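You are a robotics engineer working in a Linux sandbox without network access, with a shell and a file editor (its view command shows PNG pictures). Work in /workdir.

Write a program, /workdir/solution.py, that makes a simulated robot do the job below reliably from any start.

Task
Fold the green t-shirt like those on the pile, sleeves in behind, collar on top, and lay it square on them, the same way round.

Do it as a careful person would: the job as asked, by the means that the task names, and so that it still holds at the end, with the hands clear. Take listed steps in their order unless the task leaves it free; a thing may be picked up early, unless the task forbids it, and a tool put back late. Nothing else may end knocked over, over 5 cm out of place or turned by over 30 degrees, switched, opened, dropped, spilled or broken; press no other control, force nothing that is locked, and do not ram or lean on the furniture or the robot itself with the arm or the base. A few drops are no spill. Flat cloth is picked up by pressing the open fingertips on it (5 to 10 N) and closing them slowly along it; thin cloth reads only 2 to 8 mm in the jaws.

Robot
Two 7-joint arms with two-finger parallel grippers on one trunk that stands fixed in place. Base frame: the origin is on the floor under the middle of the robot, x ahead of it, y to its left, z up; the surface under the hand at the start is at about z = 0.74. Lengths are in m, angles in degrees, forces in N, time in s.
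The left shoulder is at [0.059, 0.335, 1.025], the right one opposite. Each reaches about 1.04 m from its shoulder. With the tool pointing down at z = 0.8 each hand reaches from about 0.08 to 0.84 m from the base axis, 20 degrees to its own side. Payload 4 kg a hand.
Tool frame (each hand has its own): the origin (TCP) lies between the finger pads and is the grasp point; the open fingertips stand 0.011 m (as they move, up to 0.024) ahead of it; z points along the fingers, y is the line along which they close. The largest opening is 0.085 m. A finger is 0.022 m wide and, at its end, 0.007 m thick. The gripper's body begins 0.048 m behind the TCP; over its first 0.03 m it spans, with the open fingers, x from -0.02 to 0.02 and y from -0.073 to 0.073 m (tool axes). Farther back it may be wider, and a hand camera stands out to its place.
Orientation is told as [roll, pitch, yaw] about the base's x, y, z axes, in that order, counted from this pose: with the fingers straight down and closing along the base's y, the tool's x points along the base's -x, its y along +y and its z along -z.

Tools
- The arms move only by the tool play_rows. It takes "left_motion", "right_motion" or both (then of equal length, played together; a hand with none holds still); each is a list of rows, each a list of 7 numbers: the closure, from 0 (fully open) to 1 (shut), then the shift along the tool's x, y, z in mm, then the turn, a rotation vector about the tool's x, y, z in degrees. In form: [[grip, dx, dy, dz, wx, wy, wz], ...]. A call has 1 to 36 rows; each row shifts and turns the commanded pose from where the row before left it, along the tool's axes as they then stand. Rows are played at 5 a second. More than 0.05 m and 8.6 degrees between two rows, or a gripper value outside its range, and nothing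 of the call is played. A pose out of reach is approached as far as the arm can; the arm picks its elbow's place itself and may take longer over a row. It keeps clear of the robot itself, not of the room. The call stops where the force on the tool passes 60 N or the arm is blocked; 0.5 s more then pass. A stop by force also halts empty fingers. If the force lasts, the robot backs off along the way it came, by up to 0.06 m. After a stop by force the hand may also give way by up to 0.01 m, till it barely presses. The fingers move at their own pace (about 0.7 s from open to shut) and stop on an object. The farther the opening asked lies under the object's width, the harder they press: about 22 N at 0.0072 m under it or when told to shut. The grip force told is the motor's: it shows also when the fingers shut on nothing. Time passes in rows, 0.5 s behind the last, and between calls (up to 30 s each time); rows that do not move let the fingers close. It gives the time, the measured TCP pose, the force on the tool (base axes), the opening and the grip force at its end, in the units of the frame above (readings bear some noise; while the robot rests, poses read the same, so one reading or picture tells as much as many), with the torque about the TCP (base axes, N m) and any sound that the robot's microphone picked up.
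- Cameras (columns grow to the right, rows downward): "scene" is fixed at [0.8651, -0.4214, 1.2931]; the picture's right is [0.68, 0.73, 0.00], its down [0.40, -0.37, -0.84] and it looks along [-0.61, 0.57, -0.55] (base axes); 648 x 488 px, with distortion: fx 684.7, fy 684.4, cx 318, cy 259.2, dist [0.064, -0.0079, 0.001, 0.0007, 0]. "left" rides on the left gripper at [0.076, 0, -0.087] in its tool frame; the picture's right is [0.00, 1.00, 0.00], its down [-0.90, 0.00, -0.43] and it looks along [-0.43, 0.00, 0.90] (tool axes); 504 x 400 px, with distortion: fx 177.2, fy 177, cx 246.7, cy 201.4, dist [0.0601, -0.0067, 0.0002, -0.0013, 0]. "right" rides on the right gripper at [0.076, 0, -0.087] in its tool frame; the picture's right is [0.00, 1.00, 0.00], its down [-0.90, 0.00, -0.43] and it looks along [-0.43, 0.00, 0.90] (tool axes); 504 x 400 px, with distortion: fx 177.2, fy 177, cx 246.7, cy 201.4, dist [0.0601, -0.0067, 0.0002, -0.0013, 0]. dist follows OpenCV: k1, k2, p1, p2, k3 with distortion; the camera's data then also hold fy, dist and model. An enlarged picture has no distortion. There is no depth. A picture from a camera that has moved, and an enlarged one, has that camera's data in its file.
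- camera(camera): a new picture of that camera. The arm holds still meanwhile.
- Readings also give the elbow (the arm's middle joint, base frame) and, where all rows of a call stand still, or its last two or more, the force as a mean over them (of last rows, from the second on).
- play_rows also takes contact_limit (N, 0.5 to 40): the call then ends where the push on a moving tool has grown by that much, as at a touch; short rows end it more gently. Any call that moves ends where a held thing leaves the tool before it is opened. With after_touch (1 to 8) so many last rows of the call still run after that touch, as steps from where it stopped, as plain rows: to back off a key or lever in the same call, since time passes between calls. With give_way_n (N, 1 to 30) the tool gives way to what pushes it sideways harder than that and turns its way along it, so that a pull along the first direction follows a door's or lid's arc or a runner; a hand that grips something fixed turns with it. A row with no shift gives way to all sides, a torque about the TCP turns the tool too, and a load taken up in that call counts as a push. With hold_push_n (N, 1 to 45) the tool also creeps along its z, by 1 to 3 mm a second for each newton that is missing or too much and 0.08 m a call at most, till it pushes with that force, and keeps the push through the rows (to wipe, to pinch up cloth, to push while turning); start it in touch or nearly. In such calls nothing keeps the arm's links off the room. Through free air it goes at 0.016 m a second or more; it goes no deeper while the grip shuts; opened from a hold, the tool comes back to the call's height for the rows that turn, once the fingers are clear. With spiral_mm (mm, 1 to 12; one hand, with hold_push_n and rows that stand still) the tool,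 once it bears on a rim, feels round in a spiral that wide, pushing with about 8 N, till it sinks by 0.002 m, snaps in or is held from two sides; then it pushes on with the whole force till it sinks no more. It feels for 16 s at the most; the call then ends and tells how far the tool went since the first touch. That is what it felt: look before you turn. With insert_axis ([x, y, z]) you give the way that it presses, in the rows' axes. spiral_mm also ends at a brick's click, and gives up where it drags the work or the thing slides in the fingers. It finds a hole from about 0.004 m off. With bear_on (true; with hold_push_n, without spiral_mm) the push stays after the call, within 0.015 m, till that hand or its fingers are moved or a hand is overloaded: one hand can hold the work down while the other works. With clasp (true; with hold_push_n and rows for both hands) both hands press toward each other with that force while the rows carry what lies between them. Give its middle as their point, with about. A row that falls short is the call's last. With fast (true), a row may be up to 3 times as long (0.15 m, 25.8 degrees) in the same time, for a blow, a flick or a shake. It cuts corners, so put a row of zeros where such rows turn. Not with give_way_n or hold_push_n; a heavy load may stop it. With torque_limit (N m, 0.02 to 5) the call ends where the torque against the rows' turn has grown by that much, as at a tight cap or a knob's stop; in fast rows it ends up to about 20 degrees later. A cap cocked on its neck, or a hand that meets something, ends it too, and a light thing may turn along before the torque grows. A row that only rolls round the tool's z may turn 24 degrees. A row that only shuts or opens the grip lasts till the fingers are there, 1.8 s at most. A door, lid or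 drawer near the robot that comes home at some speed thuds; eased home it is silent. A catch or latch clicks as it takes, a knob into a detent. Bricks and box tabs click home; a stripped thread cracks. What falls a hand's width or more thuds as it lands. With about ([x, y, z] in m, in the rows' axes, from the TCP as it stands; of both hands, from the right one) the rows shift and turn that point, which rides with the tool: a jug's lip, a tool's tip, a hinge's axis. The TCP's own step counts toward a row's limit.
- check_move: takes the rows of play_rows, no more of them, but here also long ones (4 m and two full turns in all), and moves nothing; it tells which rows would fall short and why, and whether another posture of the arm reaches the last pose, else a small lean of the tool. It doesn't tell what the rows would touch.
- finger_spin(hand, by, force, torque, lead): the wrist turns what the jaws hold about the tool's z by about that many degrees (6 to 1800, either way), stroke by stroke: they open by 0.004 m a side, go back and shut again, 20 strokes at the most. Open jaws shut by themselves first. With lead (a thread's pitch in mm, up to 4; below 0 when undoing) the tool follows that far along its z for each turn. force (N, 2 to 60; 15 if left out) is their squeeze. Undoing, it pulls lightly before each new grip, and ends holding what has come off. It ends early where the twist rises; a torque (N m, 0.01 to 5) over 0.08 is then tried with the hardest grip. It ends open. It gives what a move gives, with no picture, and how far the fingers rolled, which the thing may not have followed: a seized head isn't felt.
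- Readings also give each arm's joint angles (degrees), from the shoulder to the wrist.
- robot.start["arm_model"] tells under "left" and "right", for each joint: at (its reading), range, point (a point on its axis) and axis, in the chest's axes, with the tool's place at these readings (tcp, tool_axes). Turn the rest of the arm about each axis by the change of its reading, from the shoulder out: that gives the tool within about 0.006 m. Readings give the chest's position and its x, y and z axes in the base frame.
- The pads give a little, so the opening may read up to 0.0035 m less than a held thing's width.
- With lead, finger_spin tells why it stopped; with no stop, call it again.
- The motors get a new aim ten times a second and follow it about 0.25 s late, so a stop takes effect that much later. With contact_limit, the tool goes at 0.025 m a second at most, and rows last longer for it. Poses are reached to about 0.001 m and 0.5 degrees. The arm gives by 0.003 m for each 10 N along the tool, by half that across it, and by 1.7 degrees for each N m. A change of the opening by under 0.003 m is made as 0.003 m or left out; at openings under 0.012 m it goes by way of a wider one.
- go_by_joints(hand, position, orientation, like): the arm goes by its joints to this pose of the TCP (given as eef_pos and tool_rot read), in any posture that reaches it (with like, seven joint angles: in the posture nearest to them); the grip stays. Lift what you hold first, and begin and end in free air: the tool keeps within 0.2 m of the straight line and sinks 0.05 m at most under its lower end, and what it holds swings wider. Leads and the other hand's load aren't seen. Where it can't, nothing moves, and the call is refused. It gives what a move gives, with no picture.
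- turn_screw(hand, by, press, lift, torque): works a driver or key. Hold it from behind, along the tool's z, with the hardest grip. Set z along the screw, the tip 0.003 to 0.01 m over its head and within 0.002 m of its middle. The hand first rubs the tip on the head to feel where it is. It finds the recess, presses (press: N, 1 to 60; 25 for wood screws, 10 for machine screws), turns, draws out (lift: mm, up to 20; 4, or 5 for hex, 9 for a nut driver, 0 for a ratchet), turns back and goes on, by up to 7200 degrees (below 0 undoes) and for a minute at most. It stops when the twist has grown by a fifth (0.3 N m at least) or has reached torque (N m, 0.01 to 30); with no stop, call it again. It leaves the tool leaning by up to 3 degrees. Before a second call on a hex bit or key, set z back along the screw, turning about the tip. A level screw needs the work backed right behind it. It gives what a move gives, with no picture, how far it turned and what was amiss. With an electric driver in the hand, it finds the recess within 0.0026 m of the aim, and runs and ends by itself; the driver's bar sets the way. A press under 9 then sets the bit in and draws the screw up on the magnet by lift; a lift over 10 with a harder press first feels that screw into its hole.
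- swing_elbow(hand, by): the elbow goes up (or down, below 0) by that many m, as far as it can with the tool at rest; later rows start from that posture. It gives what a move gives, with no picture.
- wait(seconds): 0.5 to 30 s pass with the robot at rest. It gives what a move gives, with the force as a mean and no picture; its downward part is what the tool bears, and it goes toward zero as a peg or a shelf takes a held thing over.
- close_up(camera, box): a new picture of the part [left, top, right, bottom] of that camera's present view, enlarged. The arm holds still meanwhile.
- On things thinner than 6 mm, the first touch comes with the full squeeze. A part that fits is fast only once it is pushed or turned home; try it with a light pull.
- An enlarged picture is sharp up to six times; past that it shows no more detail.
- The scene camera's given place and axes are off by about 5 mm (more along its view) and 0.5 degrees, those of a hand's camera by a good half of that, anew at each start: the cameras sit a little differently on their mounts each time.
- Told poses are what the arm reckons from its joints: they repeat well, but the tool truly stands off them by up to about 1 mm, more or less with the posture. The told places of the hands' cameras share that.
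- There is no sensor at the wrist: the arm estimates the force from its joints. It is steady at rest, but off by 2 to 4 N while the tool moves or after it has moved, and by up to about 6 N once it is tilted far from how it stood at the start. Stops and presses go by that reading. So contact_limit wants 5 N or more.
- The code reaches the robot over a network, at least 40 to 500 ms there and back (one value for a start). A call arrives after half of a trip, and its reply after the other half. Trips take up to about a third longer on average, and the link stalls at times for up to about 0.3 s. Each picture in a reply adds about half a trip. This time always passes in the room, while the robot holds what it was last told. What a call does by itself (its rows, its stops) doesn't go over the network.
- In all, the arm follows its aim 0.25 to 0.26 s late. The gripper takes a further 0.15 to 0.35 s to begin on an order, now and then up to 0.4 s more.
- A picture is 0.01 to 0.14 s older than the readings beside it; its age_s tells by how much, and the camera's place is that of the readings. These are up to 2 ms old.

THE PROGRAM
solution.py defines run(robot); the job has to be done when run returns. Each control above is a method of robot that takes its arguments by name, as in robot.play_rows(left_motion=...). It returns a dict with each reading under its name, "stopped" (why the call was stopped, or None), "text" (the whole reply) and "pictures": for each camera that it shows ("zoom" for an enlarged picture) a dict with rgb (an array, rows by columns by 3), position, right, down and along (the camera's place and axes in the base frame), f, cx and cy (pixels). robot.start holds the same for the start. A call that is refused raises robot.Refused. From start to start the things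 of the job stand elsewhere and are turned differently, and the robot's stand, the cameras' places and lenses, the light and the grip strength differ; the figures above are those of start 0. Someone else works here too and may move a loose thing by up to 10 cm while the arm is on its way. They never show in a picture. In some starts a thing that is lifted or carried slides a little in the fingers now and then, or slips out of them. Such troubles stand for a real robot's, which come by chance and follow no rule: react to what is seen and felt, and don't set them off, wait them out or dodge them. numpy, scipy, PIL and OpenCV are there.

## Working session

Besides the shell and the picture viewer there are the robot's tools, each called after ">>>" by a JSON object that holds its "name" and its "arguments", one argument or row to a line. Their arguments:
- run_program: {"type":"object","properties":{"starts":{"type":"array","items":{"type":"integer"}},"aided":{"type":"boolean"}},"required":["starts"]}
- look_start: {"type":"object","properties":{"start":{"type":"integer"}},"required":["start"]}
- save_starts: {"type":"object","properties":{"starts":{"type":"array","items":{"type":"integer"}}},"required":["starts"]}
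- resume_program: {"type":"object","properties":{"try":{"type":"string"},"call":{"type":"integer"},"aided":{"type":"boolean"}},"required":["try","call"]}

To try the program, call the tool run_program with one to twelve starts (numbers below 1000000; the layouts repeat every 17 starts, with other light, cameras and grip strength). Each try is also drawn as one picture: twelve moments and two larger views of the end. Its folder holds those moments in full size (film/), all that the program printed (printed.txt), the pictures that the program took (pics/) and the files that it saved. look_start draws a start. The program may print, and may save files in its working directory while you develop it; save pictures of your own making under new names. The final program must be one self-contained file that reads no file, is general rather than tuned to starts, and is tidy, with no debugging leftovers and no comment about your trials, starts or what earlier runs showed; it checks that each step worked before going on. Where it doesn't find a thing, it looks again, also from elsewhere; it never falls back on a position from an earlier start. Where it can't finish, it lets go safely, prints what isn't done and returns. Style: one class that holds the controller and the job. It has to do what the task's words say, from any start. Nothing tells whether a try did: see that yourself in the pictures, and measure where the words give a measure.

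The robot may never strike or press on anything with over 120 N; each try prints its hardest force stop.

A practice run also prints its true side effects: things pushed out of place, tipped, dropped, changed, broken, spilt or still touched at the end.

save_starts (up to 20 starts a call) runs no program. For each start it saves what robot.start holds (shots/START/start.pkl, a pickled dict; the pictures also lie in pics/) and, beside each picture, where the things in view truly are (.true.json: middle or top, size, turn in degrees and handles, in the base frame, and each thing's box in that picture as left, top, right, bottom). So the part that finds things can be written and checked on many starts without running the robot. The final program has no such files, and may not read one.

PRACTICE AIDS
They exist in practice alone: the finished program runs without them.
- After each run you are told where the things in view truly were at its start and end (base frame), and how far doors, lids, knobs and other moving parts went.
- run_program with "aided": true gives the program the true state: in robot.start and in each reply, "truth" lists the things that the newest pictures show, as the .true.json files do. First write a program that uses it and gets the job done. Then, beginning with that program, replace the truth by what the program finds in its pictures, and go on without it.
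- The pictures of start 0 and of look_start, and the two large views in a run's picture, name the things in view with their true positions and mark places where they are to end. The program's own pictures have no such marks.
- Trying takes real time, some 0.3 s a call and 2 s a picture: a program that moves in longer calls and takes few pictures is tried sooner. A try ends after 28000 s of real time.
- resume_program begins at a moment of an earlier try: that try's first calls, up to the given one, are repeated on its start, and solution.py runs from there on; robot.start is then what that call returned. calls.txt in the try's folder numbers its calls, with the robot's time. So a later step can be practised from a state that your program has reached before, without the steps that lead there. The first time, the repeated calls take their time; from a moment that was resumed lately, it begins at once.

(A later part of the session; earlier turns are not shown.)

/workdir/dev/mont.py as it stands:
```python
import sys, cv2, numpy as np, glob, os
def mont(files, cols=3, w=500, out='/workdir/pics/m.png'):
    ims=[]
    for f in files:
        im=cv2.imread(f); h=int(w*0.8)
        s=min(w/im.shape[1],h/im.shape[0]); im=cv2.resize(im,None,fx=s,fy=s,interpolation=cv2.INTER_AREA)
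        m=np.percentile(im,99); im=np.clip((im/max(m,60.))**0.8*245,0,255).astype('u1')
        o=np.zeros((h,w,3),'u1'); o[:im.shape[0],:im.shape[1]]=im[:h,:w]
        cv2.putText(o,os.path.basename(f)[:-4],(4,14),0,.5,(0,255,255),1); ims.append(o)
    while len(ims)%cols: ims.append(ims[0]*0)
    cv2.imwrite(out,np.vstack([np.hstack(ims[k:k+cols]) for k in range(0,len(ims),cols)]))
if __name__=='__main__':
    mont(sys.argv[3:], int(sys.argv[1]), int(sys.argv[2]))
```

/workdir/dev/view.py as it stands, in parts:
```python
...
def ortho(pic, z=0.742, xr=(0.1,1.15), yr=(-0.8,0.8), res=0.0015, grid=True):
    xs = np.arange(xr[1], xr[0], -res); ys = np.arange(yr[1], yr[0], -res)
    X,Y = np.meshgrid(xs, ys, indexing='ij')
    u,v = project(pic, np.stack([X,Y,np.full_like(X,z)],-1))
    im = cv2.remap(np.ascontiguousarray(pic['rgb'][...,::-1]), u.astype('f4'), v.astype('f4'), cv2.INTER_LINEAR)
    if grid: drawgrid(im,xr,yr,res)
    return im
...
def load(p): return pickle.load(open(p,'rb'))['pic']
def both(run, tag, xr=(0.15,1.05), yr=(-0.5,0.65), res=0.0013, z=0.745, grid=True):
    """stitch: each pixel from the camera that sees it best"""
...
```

>>> {"name": "run_program", "arguments": {
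  "starts": [2,7,12,14],
  "aided": true
}}

```text
start 2: the program ran to its end; ended at 44 s after 14 calls; force stops 0; side effects: none; picture: runs/010_start2/film.png
truly, at the start (base frame, m): green t-shirt middle [0.42, -0.125, 0.753], its own corners (two of the hem, then the upper outer ends) [[0.603, -0.36, 0.742], [0.624, 0.061, 0.741], [0.308, 0.136, 0.751], [0.298, -0.352, 0.777]], the middle of its top edge [0.284, -0.107, 0.742], 45% lying open; small martini glass middle [0.567, -0.495, 0.796], turned 90.0 degrees; carafe stopper middle [0.56, -0.568, 0.758], turned 90.0 degrees; atomiser cap middle [0.56, -0.622, 0.764], turned 90.0 degrees; small holder middle [0.56, -0.596, 0.746], turned -90.0 degrees; napkin middle [0.378, -0.595, 0.74], its own corners [[0.245, -0.459, 0.741], [0.241, -0.719, 0.742], [0.504, -0.726, 0.741], [0.508, -0.466, 0.741]], 100% lying open; folded green t-shirt middle [0.409, 0.329, 0.769], turned -88.0 degrees; folded green t-shirt middle [0.425, 0.336, 0.749], turned -90.0 degrees; copper cup middle [0.567, -0.696, 0.761], turned 90.0 degrees
truly, at the end (base frame, m): green t-shirt middle [0.317, 0.009, 0.761], its own corners (two of the hem, then the upper outer ends) [[0.309, 0.11, 0.803], [0.19, -0.222, 0.729], [0.282, 0.129, 0.749], [0.527, 0.029, 0.744]], the middle of its top edge [0.261, 0.088, 0.742], 28% lying open; folded green t-shirt middle [0.409, 0.329, 0.769], turned -88.0 degrees
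down t=7.7 real=17  
    L [0.614 0.057 0.767] [177.   0.   0.] F [-0.6, -0.6, 0.7] w0.0410 f0 [ 33  58  15  67 -15  57 -14]
    R [ 0.602 -0.352  0.768] [-183.   -0.    0.] F [1.4, -0.3, 4.6] w0.0391 f0 [ 1 49  6 86 -7 46  5]
    own [[0.603, -0.36, 0.742], [0.627, 0.054, 0.742], [0.308, 0.136, 0.751], [0.299, -0.351, 0.777]] neck [0.284, -0.107, 0.742] open 0.46 top 0.79
pinched t=15.0 real=129  
    L [0.615 0.055 0.767] [177.   0.  -0.] F [-0.9, -2.7, 7.2] w0.0049 f5 [ 33  58  15  67 -15  57 -14]
    R [ 0.602 -0.35   0.769] [-183.    0.    0.] F [1.9, 0.4, 5.9] w0.0000 f27 [ 1 49  6 86 -7 45  5]
    own [[0.602, -0.377, 0.742], [0.629, 0.056, 0.741], [0.308, 0.136, 0.751], [0.298, -0.351, 0.777]] neck [0.284, -0.107, 0.742] open 0.47 top 0.79
up t=20.3 real=209  
    L [0.469 0.077 1.417] [180.  32. -19.] F [-0.3, -1.4, -1.9] w0.0046 f4 [ 41  10  16  35  -6  99 -29]
    R [ 0.465 -0.372  1.416] [-180.   36.   -4.] F [3.8, -0.7, 0.4] w0.0000 f27 [ 1  0  7 45  0 99  6]
    own [[0.549, 0.154, 0.955], [0.495, 0.071, 1.402], [0.527, 0.116, 0.886], [0.515, -0.181, 0.748]] neck [0.398, 0.076, 0.742] open 0.18 top 1.419
turned t=25.4 real=273  
    L [0.268 0.139 1.409] [270.  28. -26.] F [-0.8, -0.8, -0.5] w0.0027 f34 [  36  -18   -2   62   -3   98 -130]
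    R [0.723 0.141 1.408] [-90.  57.  41.] F [3.0, 0.4, 4.2] w0.0000 f27 [33 36 -8 27  7 48 53]
    own [[0.303, 0.204, 0.925], [0.279, 0.142, 1.382], [0.274, 0.15, 0.868], [0.527, 0.029, 0.744]] neck [0.263, 0.089, 0.742] open 0.16 top 1.401
laid t=29.5 real=334  ['left hand out of reach, approached as far as the arm can: row 13 (row 13: the arm would meet the other arm; short by 0.034 m and 2.0 degrees)']
    L [ 0.27  -0.226  1.023] [270.   2.  -2.] F [-0.7, -0.6, -0.3] w0.0027 f34 [  60   42  -23   53   16   86 -168]
    R [ 0.723 -0.249  1.   ] [-90.   2.   0.] F [1.6, -0.1, -1.1] w0.0000 f27 [ 5 56 -8 25  6 97 82]
    own [[0.31, 0.109, 0.805], [0.269, -0.212, 0.997], [0.282, 0.129, 0.749], [0.527, 0.029, 0.744]] neck [0.261, 0.088, 0.742] open 0.25 top 1.017
a t=43.4 real=374  
    L [0.497 0.17  1.171] [90.  2. -1.] F [-0.5, -1.5, -0.9] w0.0000 f26 [-10  30 -61  57  28 104  50]
    R [ 0.495 -0.231  1.17 ] [-90.   2.   1.] F [1.7, -1.2, -0.9] w0.0000 f27 [-15  23 -48  62  18 100  63]
    own [[0.309, 0.11, 0.803], [0.19, -0.222, 0.729], [0.282, 0.129, 0.749], [0.527, 0.029, 0.744]] neck [0.261, 0.088, 0.742] open 0.28 top 0.807

start 7: the program ran to its end; ended at 42 s after 14 calls; force stops 0; side effects: none; picture: runs/010_start7/film.png
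truly, at the start (base frame, m): green t-shirt middle [0.538, -0.135, 0.753], its own corners (two of the hem, then the upper outer ends) [[0.718, -0.372, 0.742], [0.747, 0.051, 0.741], [0.43, 0.129, 0.75], [0.414, -0.359, 0.778]], the middle of its top edge [0.402, -0.115, 0.742], 46% lying open; folded green t-shirt middle [0.523, 0.326, 0.769], turned -89.0 degrees; folded green t-shirt middle [0.541, 0.331, 0.749], turned -91.0 degrees; small martini glass middle [0.667, -0.495, 0.796], turned 90.0 degrees
truly, at the end (base frame, m): green t-shirt middle [0.382, 0.025, 0.756], its own corners (two of the hem, then the upper outer ends) [[0.45, 0.065, 0.775], [0.363, 0.067, 0.788], [0.289, 0.065, 0.647], [0.611, 0.056, 0.743]], the middle of its top edge [0.358, 0.108, 0.742], 22% lying open; folded green t-shirt middle [0.523, 0.326, 0.769], turned -89.0 degrees
down t=8.4 real=28  
    L [0.737 0.047 0.768] [176.   4.  -1.] F [0.3, -1.1, 1.0] w0.0411 f0 [ 24  74   2  27  -1  75 -19]
    R [ 0.718 -0.364  0.768] [-184.    0.    0.] F [-0.1, -0.7, 2.7] w0.0415 f0 [-10  64 -17  52  17  65 -10]
    own [[0.717, -0.371, 0.742], [0.752, 0.047, 0.741], [0.43, 0.129, 0.75], [0.414, -0.359, 0.778]] neck [0.402, -0.115, 0.742] open 0.46 top 0.79
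pinched t=15.6 real=146  
    L [0.738 0.046 0.766] [176.   4.  -1.] F [-2.3, -4.0, 7.0] w0.0048 f2 [ 24  74   2  27  -1  74 -19]
    R [ 0.718 -0.362  0.769] [-183.    1.    0.] F [-0.4, 1.3, 7.8] w0.0000 f21 [-10  64 -17  53  17  65  -9]
    own [[0.717, -0.387, 0.742], [0.754, 0.046, 0.741], [0.43, 0.129, 0.75], [0.413, -0.359, 0.778]] neck [0.402, -0.115, 0.742] open 0.47 top 0.79
up t=20.2 real=222  
    L [0.582 0.067 1.415] [180.  41. -21.] F [0.6, -0.6, -0.8] w0.0031 f26 [ 27  17   1  32  -1  85 -26]
    R [ 0.583 -0.382  1.416] [-180.   39.   -4.] F [1.2, -2.2, 0.0] w0.0000 f21 [-15  16 -21  29  12  96   2]
    own [[0.705, 0.081, 0.954], [0.609, 0.06, 1.405], [0.633, 0.109, 0.885], [0.646, -0.166, 0.747]] neck [0.507, 0.062, 0.742] open 0.18 top 1.423
turned t=26.0 real=293  
    L [0.381 0.141 1.409] [270.  31. -19.] F [1.1, -1.9, -1.3] w0.0031 f26 [  29   -5   -1   52   -1   97 -120]
    R [0.836 0.14  1.408] [-90.  77.  47.] F [1.6, -1.0, 2.0] w0.0000 f21 [ 25  46 -23  30  36  17  41]
    own [[0.453, 0.176, 0.934], [0.395, 0.145, 1.383], [0.316, 0.168, 0.887], [0.612, 0.06, 0.743]] neck [0.344, 0.092, 0.742] open 0.15 top 1.408
laid t=32.1 real=374  
    L [0.38  0.057 0.787] [270.  -0.  -0.] F [0.7, -4.5, 6.1] w0.0031 f26 [  33   38  -11  110   12   33 -141]
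    R [0.839 0.054 0.786] [-90.  27.  13.] F [1.2, -1.5, 0.2] w0.0000 f21 [ 21  78 -28  27  33  49  54]
    own [[0.447, 0.052, 0.78], [0.38, 0.07, 0.761], [0.289, 0.073, 0.656], [0.612, 0.057, 0.743]] neck [0.36, 0.106, 0.741] open 0.22 top 0.798
a t=42.1 real=411  
    L [0.61  0.169 1.17 ] [90.  9. -3.] F [0.4, -1.4, 1.1] w0.0000 f19 [  0  37 -48  41  31 101  60]
    R [ 0.61  -0.231  1.17 ] [-90.   8.   2.] F [0.1, -0.5, 0.7] w0.0000 f21 [ -3  34 -36  42  21 100  70]
    own [[0.45, 0.065, 0.775], [0.363, 0.067, 0.788], [0.289, 0.065, 0.647], [0.611, 0.056, 0.743]] neck [0.358, 0.108, 0.742] open 0.22 top 0.81

start 12: the program ran to its end; ended at 42 s after 14 calls; force stops 0; side effects: none; picture: runs/010_start12/film.png
truly, at the start (base frame, m): green t-shirt middle [0.556, 0.074, 0.753], its own corners (two of the hem, then the upper outer ends) [[0.743, -0.158, 0.742], [0.757, 0.263, 0.741], [0.44, 0.333, 0.751], [0.438, -0.154, 0.778]], the middle of its top edge [0.42, 0.09, 0.742], 45% lying open; folded green t-shirt middle [0.523, 0.526, 0.769], turned -89.0 degrees; folded green t-shirt middle [0.54, 0.531, 0.749], turned -91.0 degrees; small martini glass middle [0.667, -0.295, 0.796], turned 90.0 degrees; napkin middle [0.479, -0.395, 0.74], its own corners [[0.345, -0.259, 0.741], [0.341, -0.519, 0.742], [0.604, -0.526, 0.741], [0.608, -0.266, 0.741]], 100% lying open; carafe stopper middle [0.66, -0.368, 0.758], turned 90.0 degrees
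truly, at the end (base frame, m): green t-shirt middle [0.415, -0.002, 0.758], its own corners (two of the hem, then the upper outer ends) [[0.426, 0.084, 0.775], [0.305, -0.224, 0.742], [0.297, 0.061, 0.746], [0.635, 0.151, 0.745]], the middle of its top edge [0.348, 0.154, 0.742], 30% lying open; small martini glass middle [0.667, -0.295, 0.796], turned 90.0 degrees; carafe stopper middle [0.66, -0.368, 0.758], turned 90.0 degrees; atomiser cap middle [0.66, -0.422, 0.764], turned 90.0 degrees
down t=7.5 real=16  
    L [0.748 0.259 0.767] [178.   0.  -0.] F [-0.8, -1.3, 0.6] w0.0412 f0 [ 4 69 -4 40  4 71 -6]
    R [ 0.742 -0.151  0.768] [-182.   -0.   -0.] F [1.4, -0.6, 6.0] w0.0416 f0 [ 16  72   5  33  -4  76 -15]
    own [[0.743, -0.157, 0.742], [0.758, 0.256, 0.742], [0.44, 0.333, 0.751], [0.438, -0.154, 0.778]] neck [0.42, 0.09, 0.742] open 0.45 top 0.79
pinched t=14.7 real=133  
    L [0.749 0.257 0.768] [178.   1.  -0.] F [-0.3, -2.5, 6.9] w0.0043 f6 [ 5 69 -4 40  4 70 -5]
    R [ 0.741 -0.148  0.769] [-181.    1.    0.] F [0.0, 1.4, 7.1] w0.0000 f29 [ 16  71   5  34  -4  75 -15]
    own [[0.743, -0.172, 0.742], [0.76, 0.257, 0.741], [0.44, 0.333, 0.751], [0.438, -0.154, 0.778]] neck [0.42, 0.09, 0.742] open 0.47 top 0.79
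up t=19.3 real=204  
    L [0.585 0.282 1.416] [180.  39.  -4.] F [-0.2, 1.1, -0.8] w0.0043 f5 [ 3 16 -4 28  2 97 -6]
    R [ 0.584 -0.172  1.417] [-180.   40.   12.] F [-0.3, -0.2, -0.5] w0.0000 f30 [ 18  16   4  29  -2  94 -16]
    own [[0.681, 0.341, 0.953], [0.611, 0.281, 1.402], [0.632, 0.332, 0.885], [0.662, 0.045, 0.747]] neck [0.517, 0.278, 0.742] open 0.18 top 1.42
turned t=24.3 real=265  
    L [0.383 0.141 1.409] [270.  31. -19.] F [0.5, 1.1, 0.1] w0.0043 f5 [   6   -5  -18   51   -6   97 -117]
    R [0.836 0.141 1.41 ] [-90.  77.  47.] F [-0.2, 1.7, 0.4] w0.0000 f29 [29 45 -8 30 10 15 55]
    own [[0.428, 0.199, 0.927], [0.397, 0.143, 1.383], [0.308, 0.107, 0.877], [0.635, 0.151, 0.745]] neck [0.35, 0.152, 0.742] open 0.12 top 1.405
laid t=28.2 real=319  ['left hand out of reach, approached as far as the arm can: row 12 (row 12: the arm would meet the other arm; short by 0.004 m and 0.0 degrees)']
    L [ 0.384 -0.214  1.034] [270.   4.  -3.] F [-0.4, 0.7, 0.9] w0.0043 f5 [  50   48  -30   41   24   92 -160]
    R [ 0.836 -0.217  1.031] [-90.  26.   6.] F [-1.3, 0.8, 0.9] w0.0000 f30 [  4  53 -12  32   9  69  79]
    own [[0.426, 0.084, 0.775], [0.384, -0.204, 1.007], [0.297, 0.061, 0.747], [0.635, 0.151, 0.745]] neck [0.348, 0.154, 0.742] open 0.26 top 1.028
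a t=41.9 real=361  
    L [0.61  0.172 1.17 ] [90. 10. -3.] F [-0.9, -0.6, -1.3] w0.0000 f30 [ -5  42 -70  41  47 104  54]
    R [ 0.61 -0.23  1.17] [-90.   8.   2.] F [-1.2, 0.2, 0.3] w0.0000 f30 [ -3  34 -34  42  20 100  70]
    own [[0.426, 0.084, 0.775], [0.305, -0.224, 0.742], [0.297, 0.061, 0.746], [0.635, 0.151, 0.745]] neck [0.348, 0.154, 0.742] open 0.3 top 0.799

start 14: the program ran to its end; ended at 42 s after 14 calls; force stops 0; side effects: none; picture: runs/010_start14/film.png
truly, at the start (base frame, m): green t-shirt middle [0.414, 0.036, 0.753], its own corners (two of the hem, then the upper outer ends) [[0.634, -0.165, 0.742], [0.584, 0.253, 0.741], [0.26, 0.276, 0.75], [0.332, -0.207, 0.778]], the middle of its top edge [0.276, 0.031, 0.742], 45% lying open; folded green t-shirt middle [0.423, 0.526, 0.769], turned -89.0 degrees; folded green t-shirt middle [0.44, 0.531, 0.749], turned -91.0 degrees; small martini glass middle [0.567, -0.295, 0.796], turned 90.0 degrees; carafe stopper middle [0.56, -0.368, 0.758], turned 90.0 degrees
truly, at the end (base frame, m): green t-shirt middle [0.307, -0.013, 0.76], its own corners (two of the hem, then the upper outer ends) [[0.352, 0.062, 0.784], [0.258, -0.199, 0.776], [0.203, -0.032, 0.746], [0.514, 0.167, 0.745]], the middle of its top edge [0.236, 0.108, 0.741], 26% lying open; small martini glass middle [0.567, -0.295, 0.796], turned 90.0 degrees; carafe stopper middle [0.56, -0.368, 0.758], turned 90.0 degrees
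down t=7.9 real=16  
    L [0.574 0.246 0.767] [187.  -0.  -0.] F [1.1, -2.1, 1.3] w0.0412 f0 [ -1  49 -16  90  17  43 -29]
    R [ 0.632 -0.158  0.768] [-173.    0.    0.] F [0.1, 1.8, 2.8] w0.0396 f1 [ 23  55  13  72 -13  54  -1]
    own [[0.634, -0.165, 0.742], [0.589, 0.249, 0.742], [0.26, 0.276, 0.75], [0.332, -0.207, 0.778]] neck [0.276, 0.031, 0.742] open 0.46 top 0.79
pinched t=11.4 real=70  
    L [0.575 0.247 0.768] [187.   0.   0.] F [0.2, -2.4, 6.8] w0.0036 f28 [  0  49 -16  90  18  43 -30]
    R [ 0.631 -0.155  0.768] [-173.    1.   -0.] F [-1.4, 2.0, 6.0] w0.0000 f23 [ 23  55  13  72 -13  53  -1]
    own [[0.636, -0.181, 0.742], [0.59, 0.25, 0.741], [0.26, 0.276, 0.75], [0.332, -0.207, 0.778]] neck [0.276, 0.031, 0.742] open 0.47 top 0.79
up t=16.7 real=143  
    L [0.481 0.274 1.417] [180.  35.  -5.] F [2.3, 0.4, -0.8] w0.0032 f29 [-11   4 -22  41   2 100  -9]
    R [ 0.484 -0.182  1.417] [-180.   35.   12.] F [0.7, 0.9, -0.6] w0.0000 f24 [ 31   5  15  41  -3  97 -18]
    own [[0.613, 0.277, 0.954], [0.508, 0.273, 1.404], [0.533, 0.319, 0.886], [0.556, 0.04, 0.749]] neck [0.405, 0.271, 0.742] open 0.18 top 1.421
turned t=21.7 real=213  
    L [0.282 0.14  1.409] [270.  29. -25.] F [2.4, -0.5, -1.6] w0.0032 f29 [ -32  -21  -21   60  -38  108 -101]
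    R [0.737 0.14  1.411] [-90.  59.  41.] F [-2.3, 1.0, 0.9] w0.0000 f23 [36 36  5 27 -6 45 58]
    own [[0.343, 0.185, 0.936], [0.295, 0.142, 1.381], [0.203, 0.121, 0.893], [0.515, 0.167, 0.745]] neck [0.227, 0.099, 0.746] open 0.12 top 1.405
laid t=27.1 real=288  ['left hand out of reach, approached as far as the arm can: row 13 (row 13: the arm would meet the other arm; short by 0.013 m and 1.0 degrees)']
    L [ 0.284 -0.241  1.009] [270.   1.  -1.] F [0.9, 1.1, -0.3] w0.0032 f29 [ -95  -52 -121   45  -43   97 -138]
    R [ 0.737 -0.247  0.998] [-90.   6.   1.] F [-0.8, 1.7, 0.5] w0.0000 f24 [ 5 54 -7 31  6 89 81]
    own [[0.352, 0.063, 0.783], [0.282, -0.228, 0.983], [0.203, -0.033, 0.746], [0.514, 0.167, 0.745]] neck [0.236, 0.108, 0.741] open 0.24 top 1.007
a t=41.3 real=341  
    L [0.51  0.171 1.169] [90.  4. -1.] F [-1.4, -0.9, -0.5] w0.0000 f22 [-143  -23 -144   58  -15   99   84]
    R [ 0.51  -0.231  1.17 ] [-90.   2.   0.] F [-0.6, 1.0, -2.4] w0.0000 f23 [-19  31 -66  58  30 105  56]
    own [[0.352, 0.062, 0.784], [0.258, -0.199, 0.776], [0.203, -0.032, 0.746], [0.514, 0.167, 0.745]] neck [0.236, 0.108, 0.741] open 0.26 top 0.82
```

```bash
cd /workdir; cat >> dev/view.py <<'EOF'
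EOF
cat > dev/multi.py <<'EOF'
import sys; sys.path.insert(0,'/workdir/dev')
from view import *
import glob, os
n=int(sys.argv[1]); tags=sys.argv[2:]
runs=sorted(os.listdir('/workdir/runs'))[-n:]
N=n*len(tags); res=0.0016 if N<=4 else 0.002 if N<=9 else 0.0026
ims=[both(r,t,xr=(0.15,0.97),yr=(-0.45,0.55),res=res) for r in runs for t in tags]
cols=len(tags) if len(tags)>1 else 2 if N<=4 else 3 if N<=9 else 4
while len(ims)%cols: ims.append(ims[0]*0)
cv2.imwrite('/workdir/pics/o.png',np.vstack([np.hstack(ims[k:k+cols]) for k in range(0,len(ims),cols)]))
EOF
python3 dev/multi.py 4 a; for r in $(ls runs | tail -4); do echo $r; grep -A3 -E "^(pinched|turned)" runs/$r/printed.txt; grep -E "^(up|laid|a )" runs/$r/printed.txt; done
```

```text
010_start12
pinched t=14.7 real=133  
    L [0.749 0.257 0.768] [178.   1.  -0.] F [-0.3, -2.5, 6.9] w0.0043 f6 [ 5 69 -4 40  4 70 -5]
    R [ 0.741 -0.148  0.769] [-181.    1.    0.] F [0.0, 1.4, 7.1] w0.0000 f29 [ 16  71   5  34  -4  75 -15]
    own [[0.743, -0.172, 0.742], [0.76, 0.257, 0.741], [0.44, 0.333, 0.751], [0.438, -0.154, 0.778]] neck [0.42, 0.09, 0.742] open 0.47 top 0.79
--
turned t=24.3 real=265  
    L [0.383 0.141 1.409] [270.  31. -19.] F [0.5, 1.1, 0.1] w0.0043 f5 [   6   -5  -18   51   -6   97 -117]
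    R [0.836 0.141 1.41 ] [-90.  77.  47.] F [-0.2, 1.7, 0.4] w0.0000 f29 [29 45 -8 30 10 15 55]
    own [[0.428, 0.199, 0.927], [0.397, 0.143, 1.383], [0.308, 0.107, 0.877], [0.635, 0.151, 0.745]] neck [0.35, 0.152, 0.742] open 0.12 top 1.405
up t=19.3 real=204  
laid t=28.2 real=319  ['left hand out of reach, approached as far as the arm can: row 12 (row 12: the arm would meet the other arm; short by 0.004 m and 0.0 degrees)']
a t=41.9 real=361  
010_start14
pinched t=11.4 real=70  
    L [0.575 0.247 0.768] [187.   0.   0.] F [0.2, -2.4, 6.8] w0.0036 f28 [  0  49 -16  90  18  43 -30]
    R [ 0.631 -0.155  0.768] [-173.    1.   -0.] F [-1.4, 2.0, 6.0] w0.0000 f23 [ 23  55  13  72 -13  53  -1]
    own [[0.636, -0.181, 0.742], [0.59, 0.25, 0.741], [0.26, 0.276, 0.75], [0.332, -0.207, 0.778]] neck [0.276, 0.031, 0.742] open 0.47 top 0.79
--
turned t=21.7 real=213  
    L [0.282 0.14  1.409] [270.  29. -25.] F [2.4, -0.5, -1.6] w0.0032 f29 [ -32  -21  -21   60  -38  108 -101]
    R [0.737 0.14  1.411] [-90.  59.  41.] F [-2.3, 1.0, 0.9] w0.0000 f23 [36 36  5 27 -6 45 58]
    own [[0.343, 0.185, 0.936], [0.295, 0.142, 1.381], [0.203, 0.121, 0.893], [0.515, 0.167, 0.745]] neck [0.227, 0.099, 0.746] open 0.12 top 1.405
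up t=16.7 real=143  
laid t=27.1 real=288  ['left hand out of reach, approached as far as the arm can: row 13 (row 13: the arm would meet the other arm; short by 0.013 m and 1.0 degrees)']
a t=41.3 real=341  
010_start2
pinched t=15.0 real=129  
    L [0.615 0.055 0.767] [177.   0.  -0.] F [-0.9, -2.7, 7.2] w0.0049 f5 [ 33  58  15  67 -15  57 -14]
    R [ 0.602 -0.35   0.769] [-183.    0.    0.] F [1.9, 0.4, 5.9] w0.0000 f27 [ 1 49  6 86 -7 45  5]
    own [[0.602, -0.377, 0.742], [0.629, 0.056, 0.741], [0.308, 0.136, 0.751], [0.298, -0.351, 0.777]] neck [0.284, -0.107, 0.742] open 0.47 top 0.79
--
turned t=25.4 real=273  
    L [0.268 0.139 1.409] [270.  28. -26.] F [-0.8, -0.8, -0.5] w0.0027 f34 [  36  -18   -2   62   -3   98 -130]
    R [0.723 0.141 1.408] [-90.  57.  41.] F [3.0, 0.4, 4.2] w0.0000 f27 [33 36 -8 27  7 48 53]
    own [[0.303, 0.204, 0.925], [0.279, 0.142, 1.382], [0.274, 0.15, 0.868], [0.527, 0.029, 0.744]] neck [0.263, 0.089, 0.742] open 0.16 top 1.401
up t=20.3 real=209  
laid t=29.5 real=334  ['left hand out of reach, approached as far as the arm can: row 13 (row 13: the arm would meet the other arm; short by 0.034 m and 2.0 degrees)']
a t=43.4 real=374  
010_start7
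pinched t=15.6 real=146  
    L [0.738 0.046 0.766] [176.   4.  -1.] F [-2.3, -4.0, 7.0] w0.0048 f2 [ 24  74   2  27  -1  74 -19]
    R [ 0.718 -0.362  0.769] [-183.    1.    0.] F [-0.4, 1.3, 7.8] w0.0000 f21 [-10  64 -17  53  17  65  -9]
    own [[0.717, -0.387, 0.742], [0.754, 0.046, 0.741], [0.43, 0.129, 0.75], [0.413, -0.359, 0.778]] neck [0.402, -0.115, 0.742] open 0.47 top 0.79
--
turned t=26.0 real=293  
    L [0.381 0.141 1.409] [270.  31. -19.] F [1.1, -1.9, -1.3] w0.0031 f26 [  29   -5   -1   52   -1   97 -120]
    R [0.836 0.14  1.408] [-90.  77.  47.] F [1.6, -1.0, 2.0] w0.0000 f21 [ 25  46 -23  30  36  17  41]
    own [[0.453, 0.176, 0.934], [0.395, 0.145, 1.383], [0.316, 0.168, 0.887], [0.612, 0.06, 0.743]] neck [0.344, 0.092, 0.742] open 0.15 top 1.408
up t=20.2 real=222  
laid t=32.1 real=374  
a t=42.1 real=411  
```

View /workdir/pics/o.png

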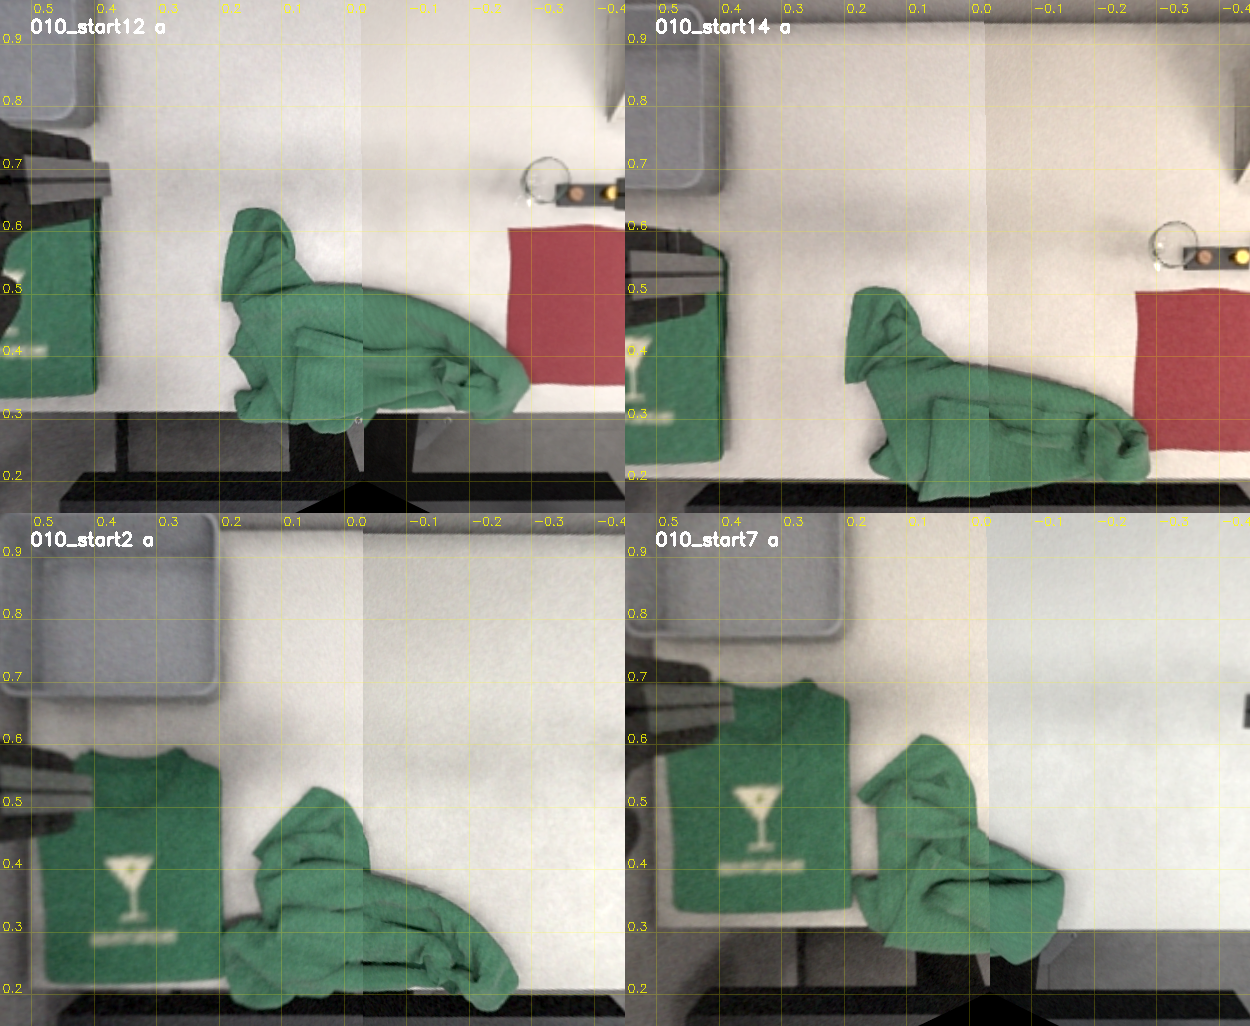

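```bash
cd /workdir; ls dev runs; ls runs/010_start2/pics/*.png; python3 dev/mont.py 4 380 $(for s in 2 7; do ls runs/010_start$s/pics/*.png | grep -v 000_ | sed -n '2,3p'; done); python3 - <<'EOF'
import sys; sys.path.insert(0,'dev')
from view import *
import json
p=load('runs/002_start0/a_zoom.pkl'); xr,yr,res=(.62,.82),(-.32,-.08),.0005
a=ortho(p,.745,xr,yr,res); a=np.clip(a*1.7,0,255).astype('u1')
cv2.circle(a,(int((yr[1]+.272)/res),int((xr[1]-.748)/res)),4,(0,0,255),-1)
m=cv2.imread('pics/m.png')
o=np.zeros((m.shape[0]+400,m.shape[1],3),'u1'); o[:m.shape[0]]=m; o[m.shape[0]:m.shape[0]+a.shape[0],:a.shape[1]]=a[:400]
z=np.clip(p['rgb'][...,::-1]*1.7,0,255).astype('u1'); o[m.shape[0]:m.shape[0]+z.shape[0],520:520+z.shape[1]]=z
cv2.imwrite('pics/m.png',o)
EOF
```

```text
dev:
base.py
e1.py
e2.py
e3.py
e4.py
e5.py
e6.py
e7.py
e8.py
e9.py
kin.py
mont.py
multi.py
view.py

runs:
002_start0
003_start0
004_start0
005_start0
006_start0
007_start0
008_start0
009_start0
010_start12
010_start14
010_start2
010_start7
runs/010_start2/pics/000_left.png
runs/010_start2/pics/000_right.png
runs/010_start2/pics/000_scene.png
runs/010_start2/pics/001_left.png
runs/010_start2/pics/007_left.png
runs/010_start2/pics/008_right.png
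runs/010_start2/pics/019_left.png
runs/010_start2/pics/020_right.png
```

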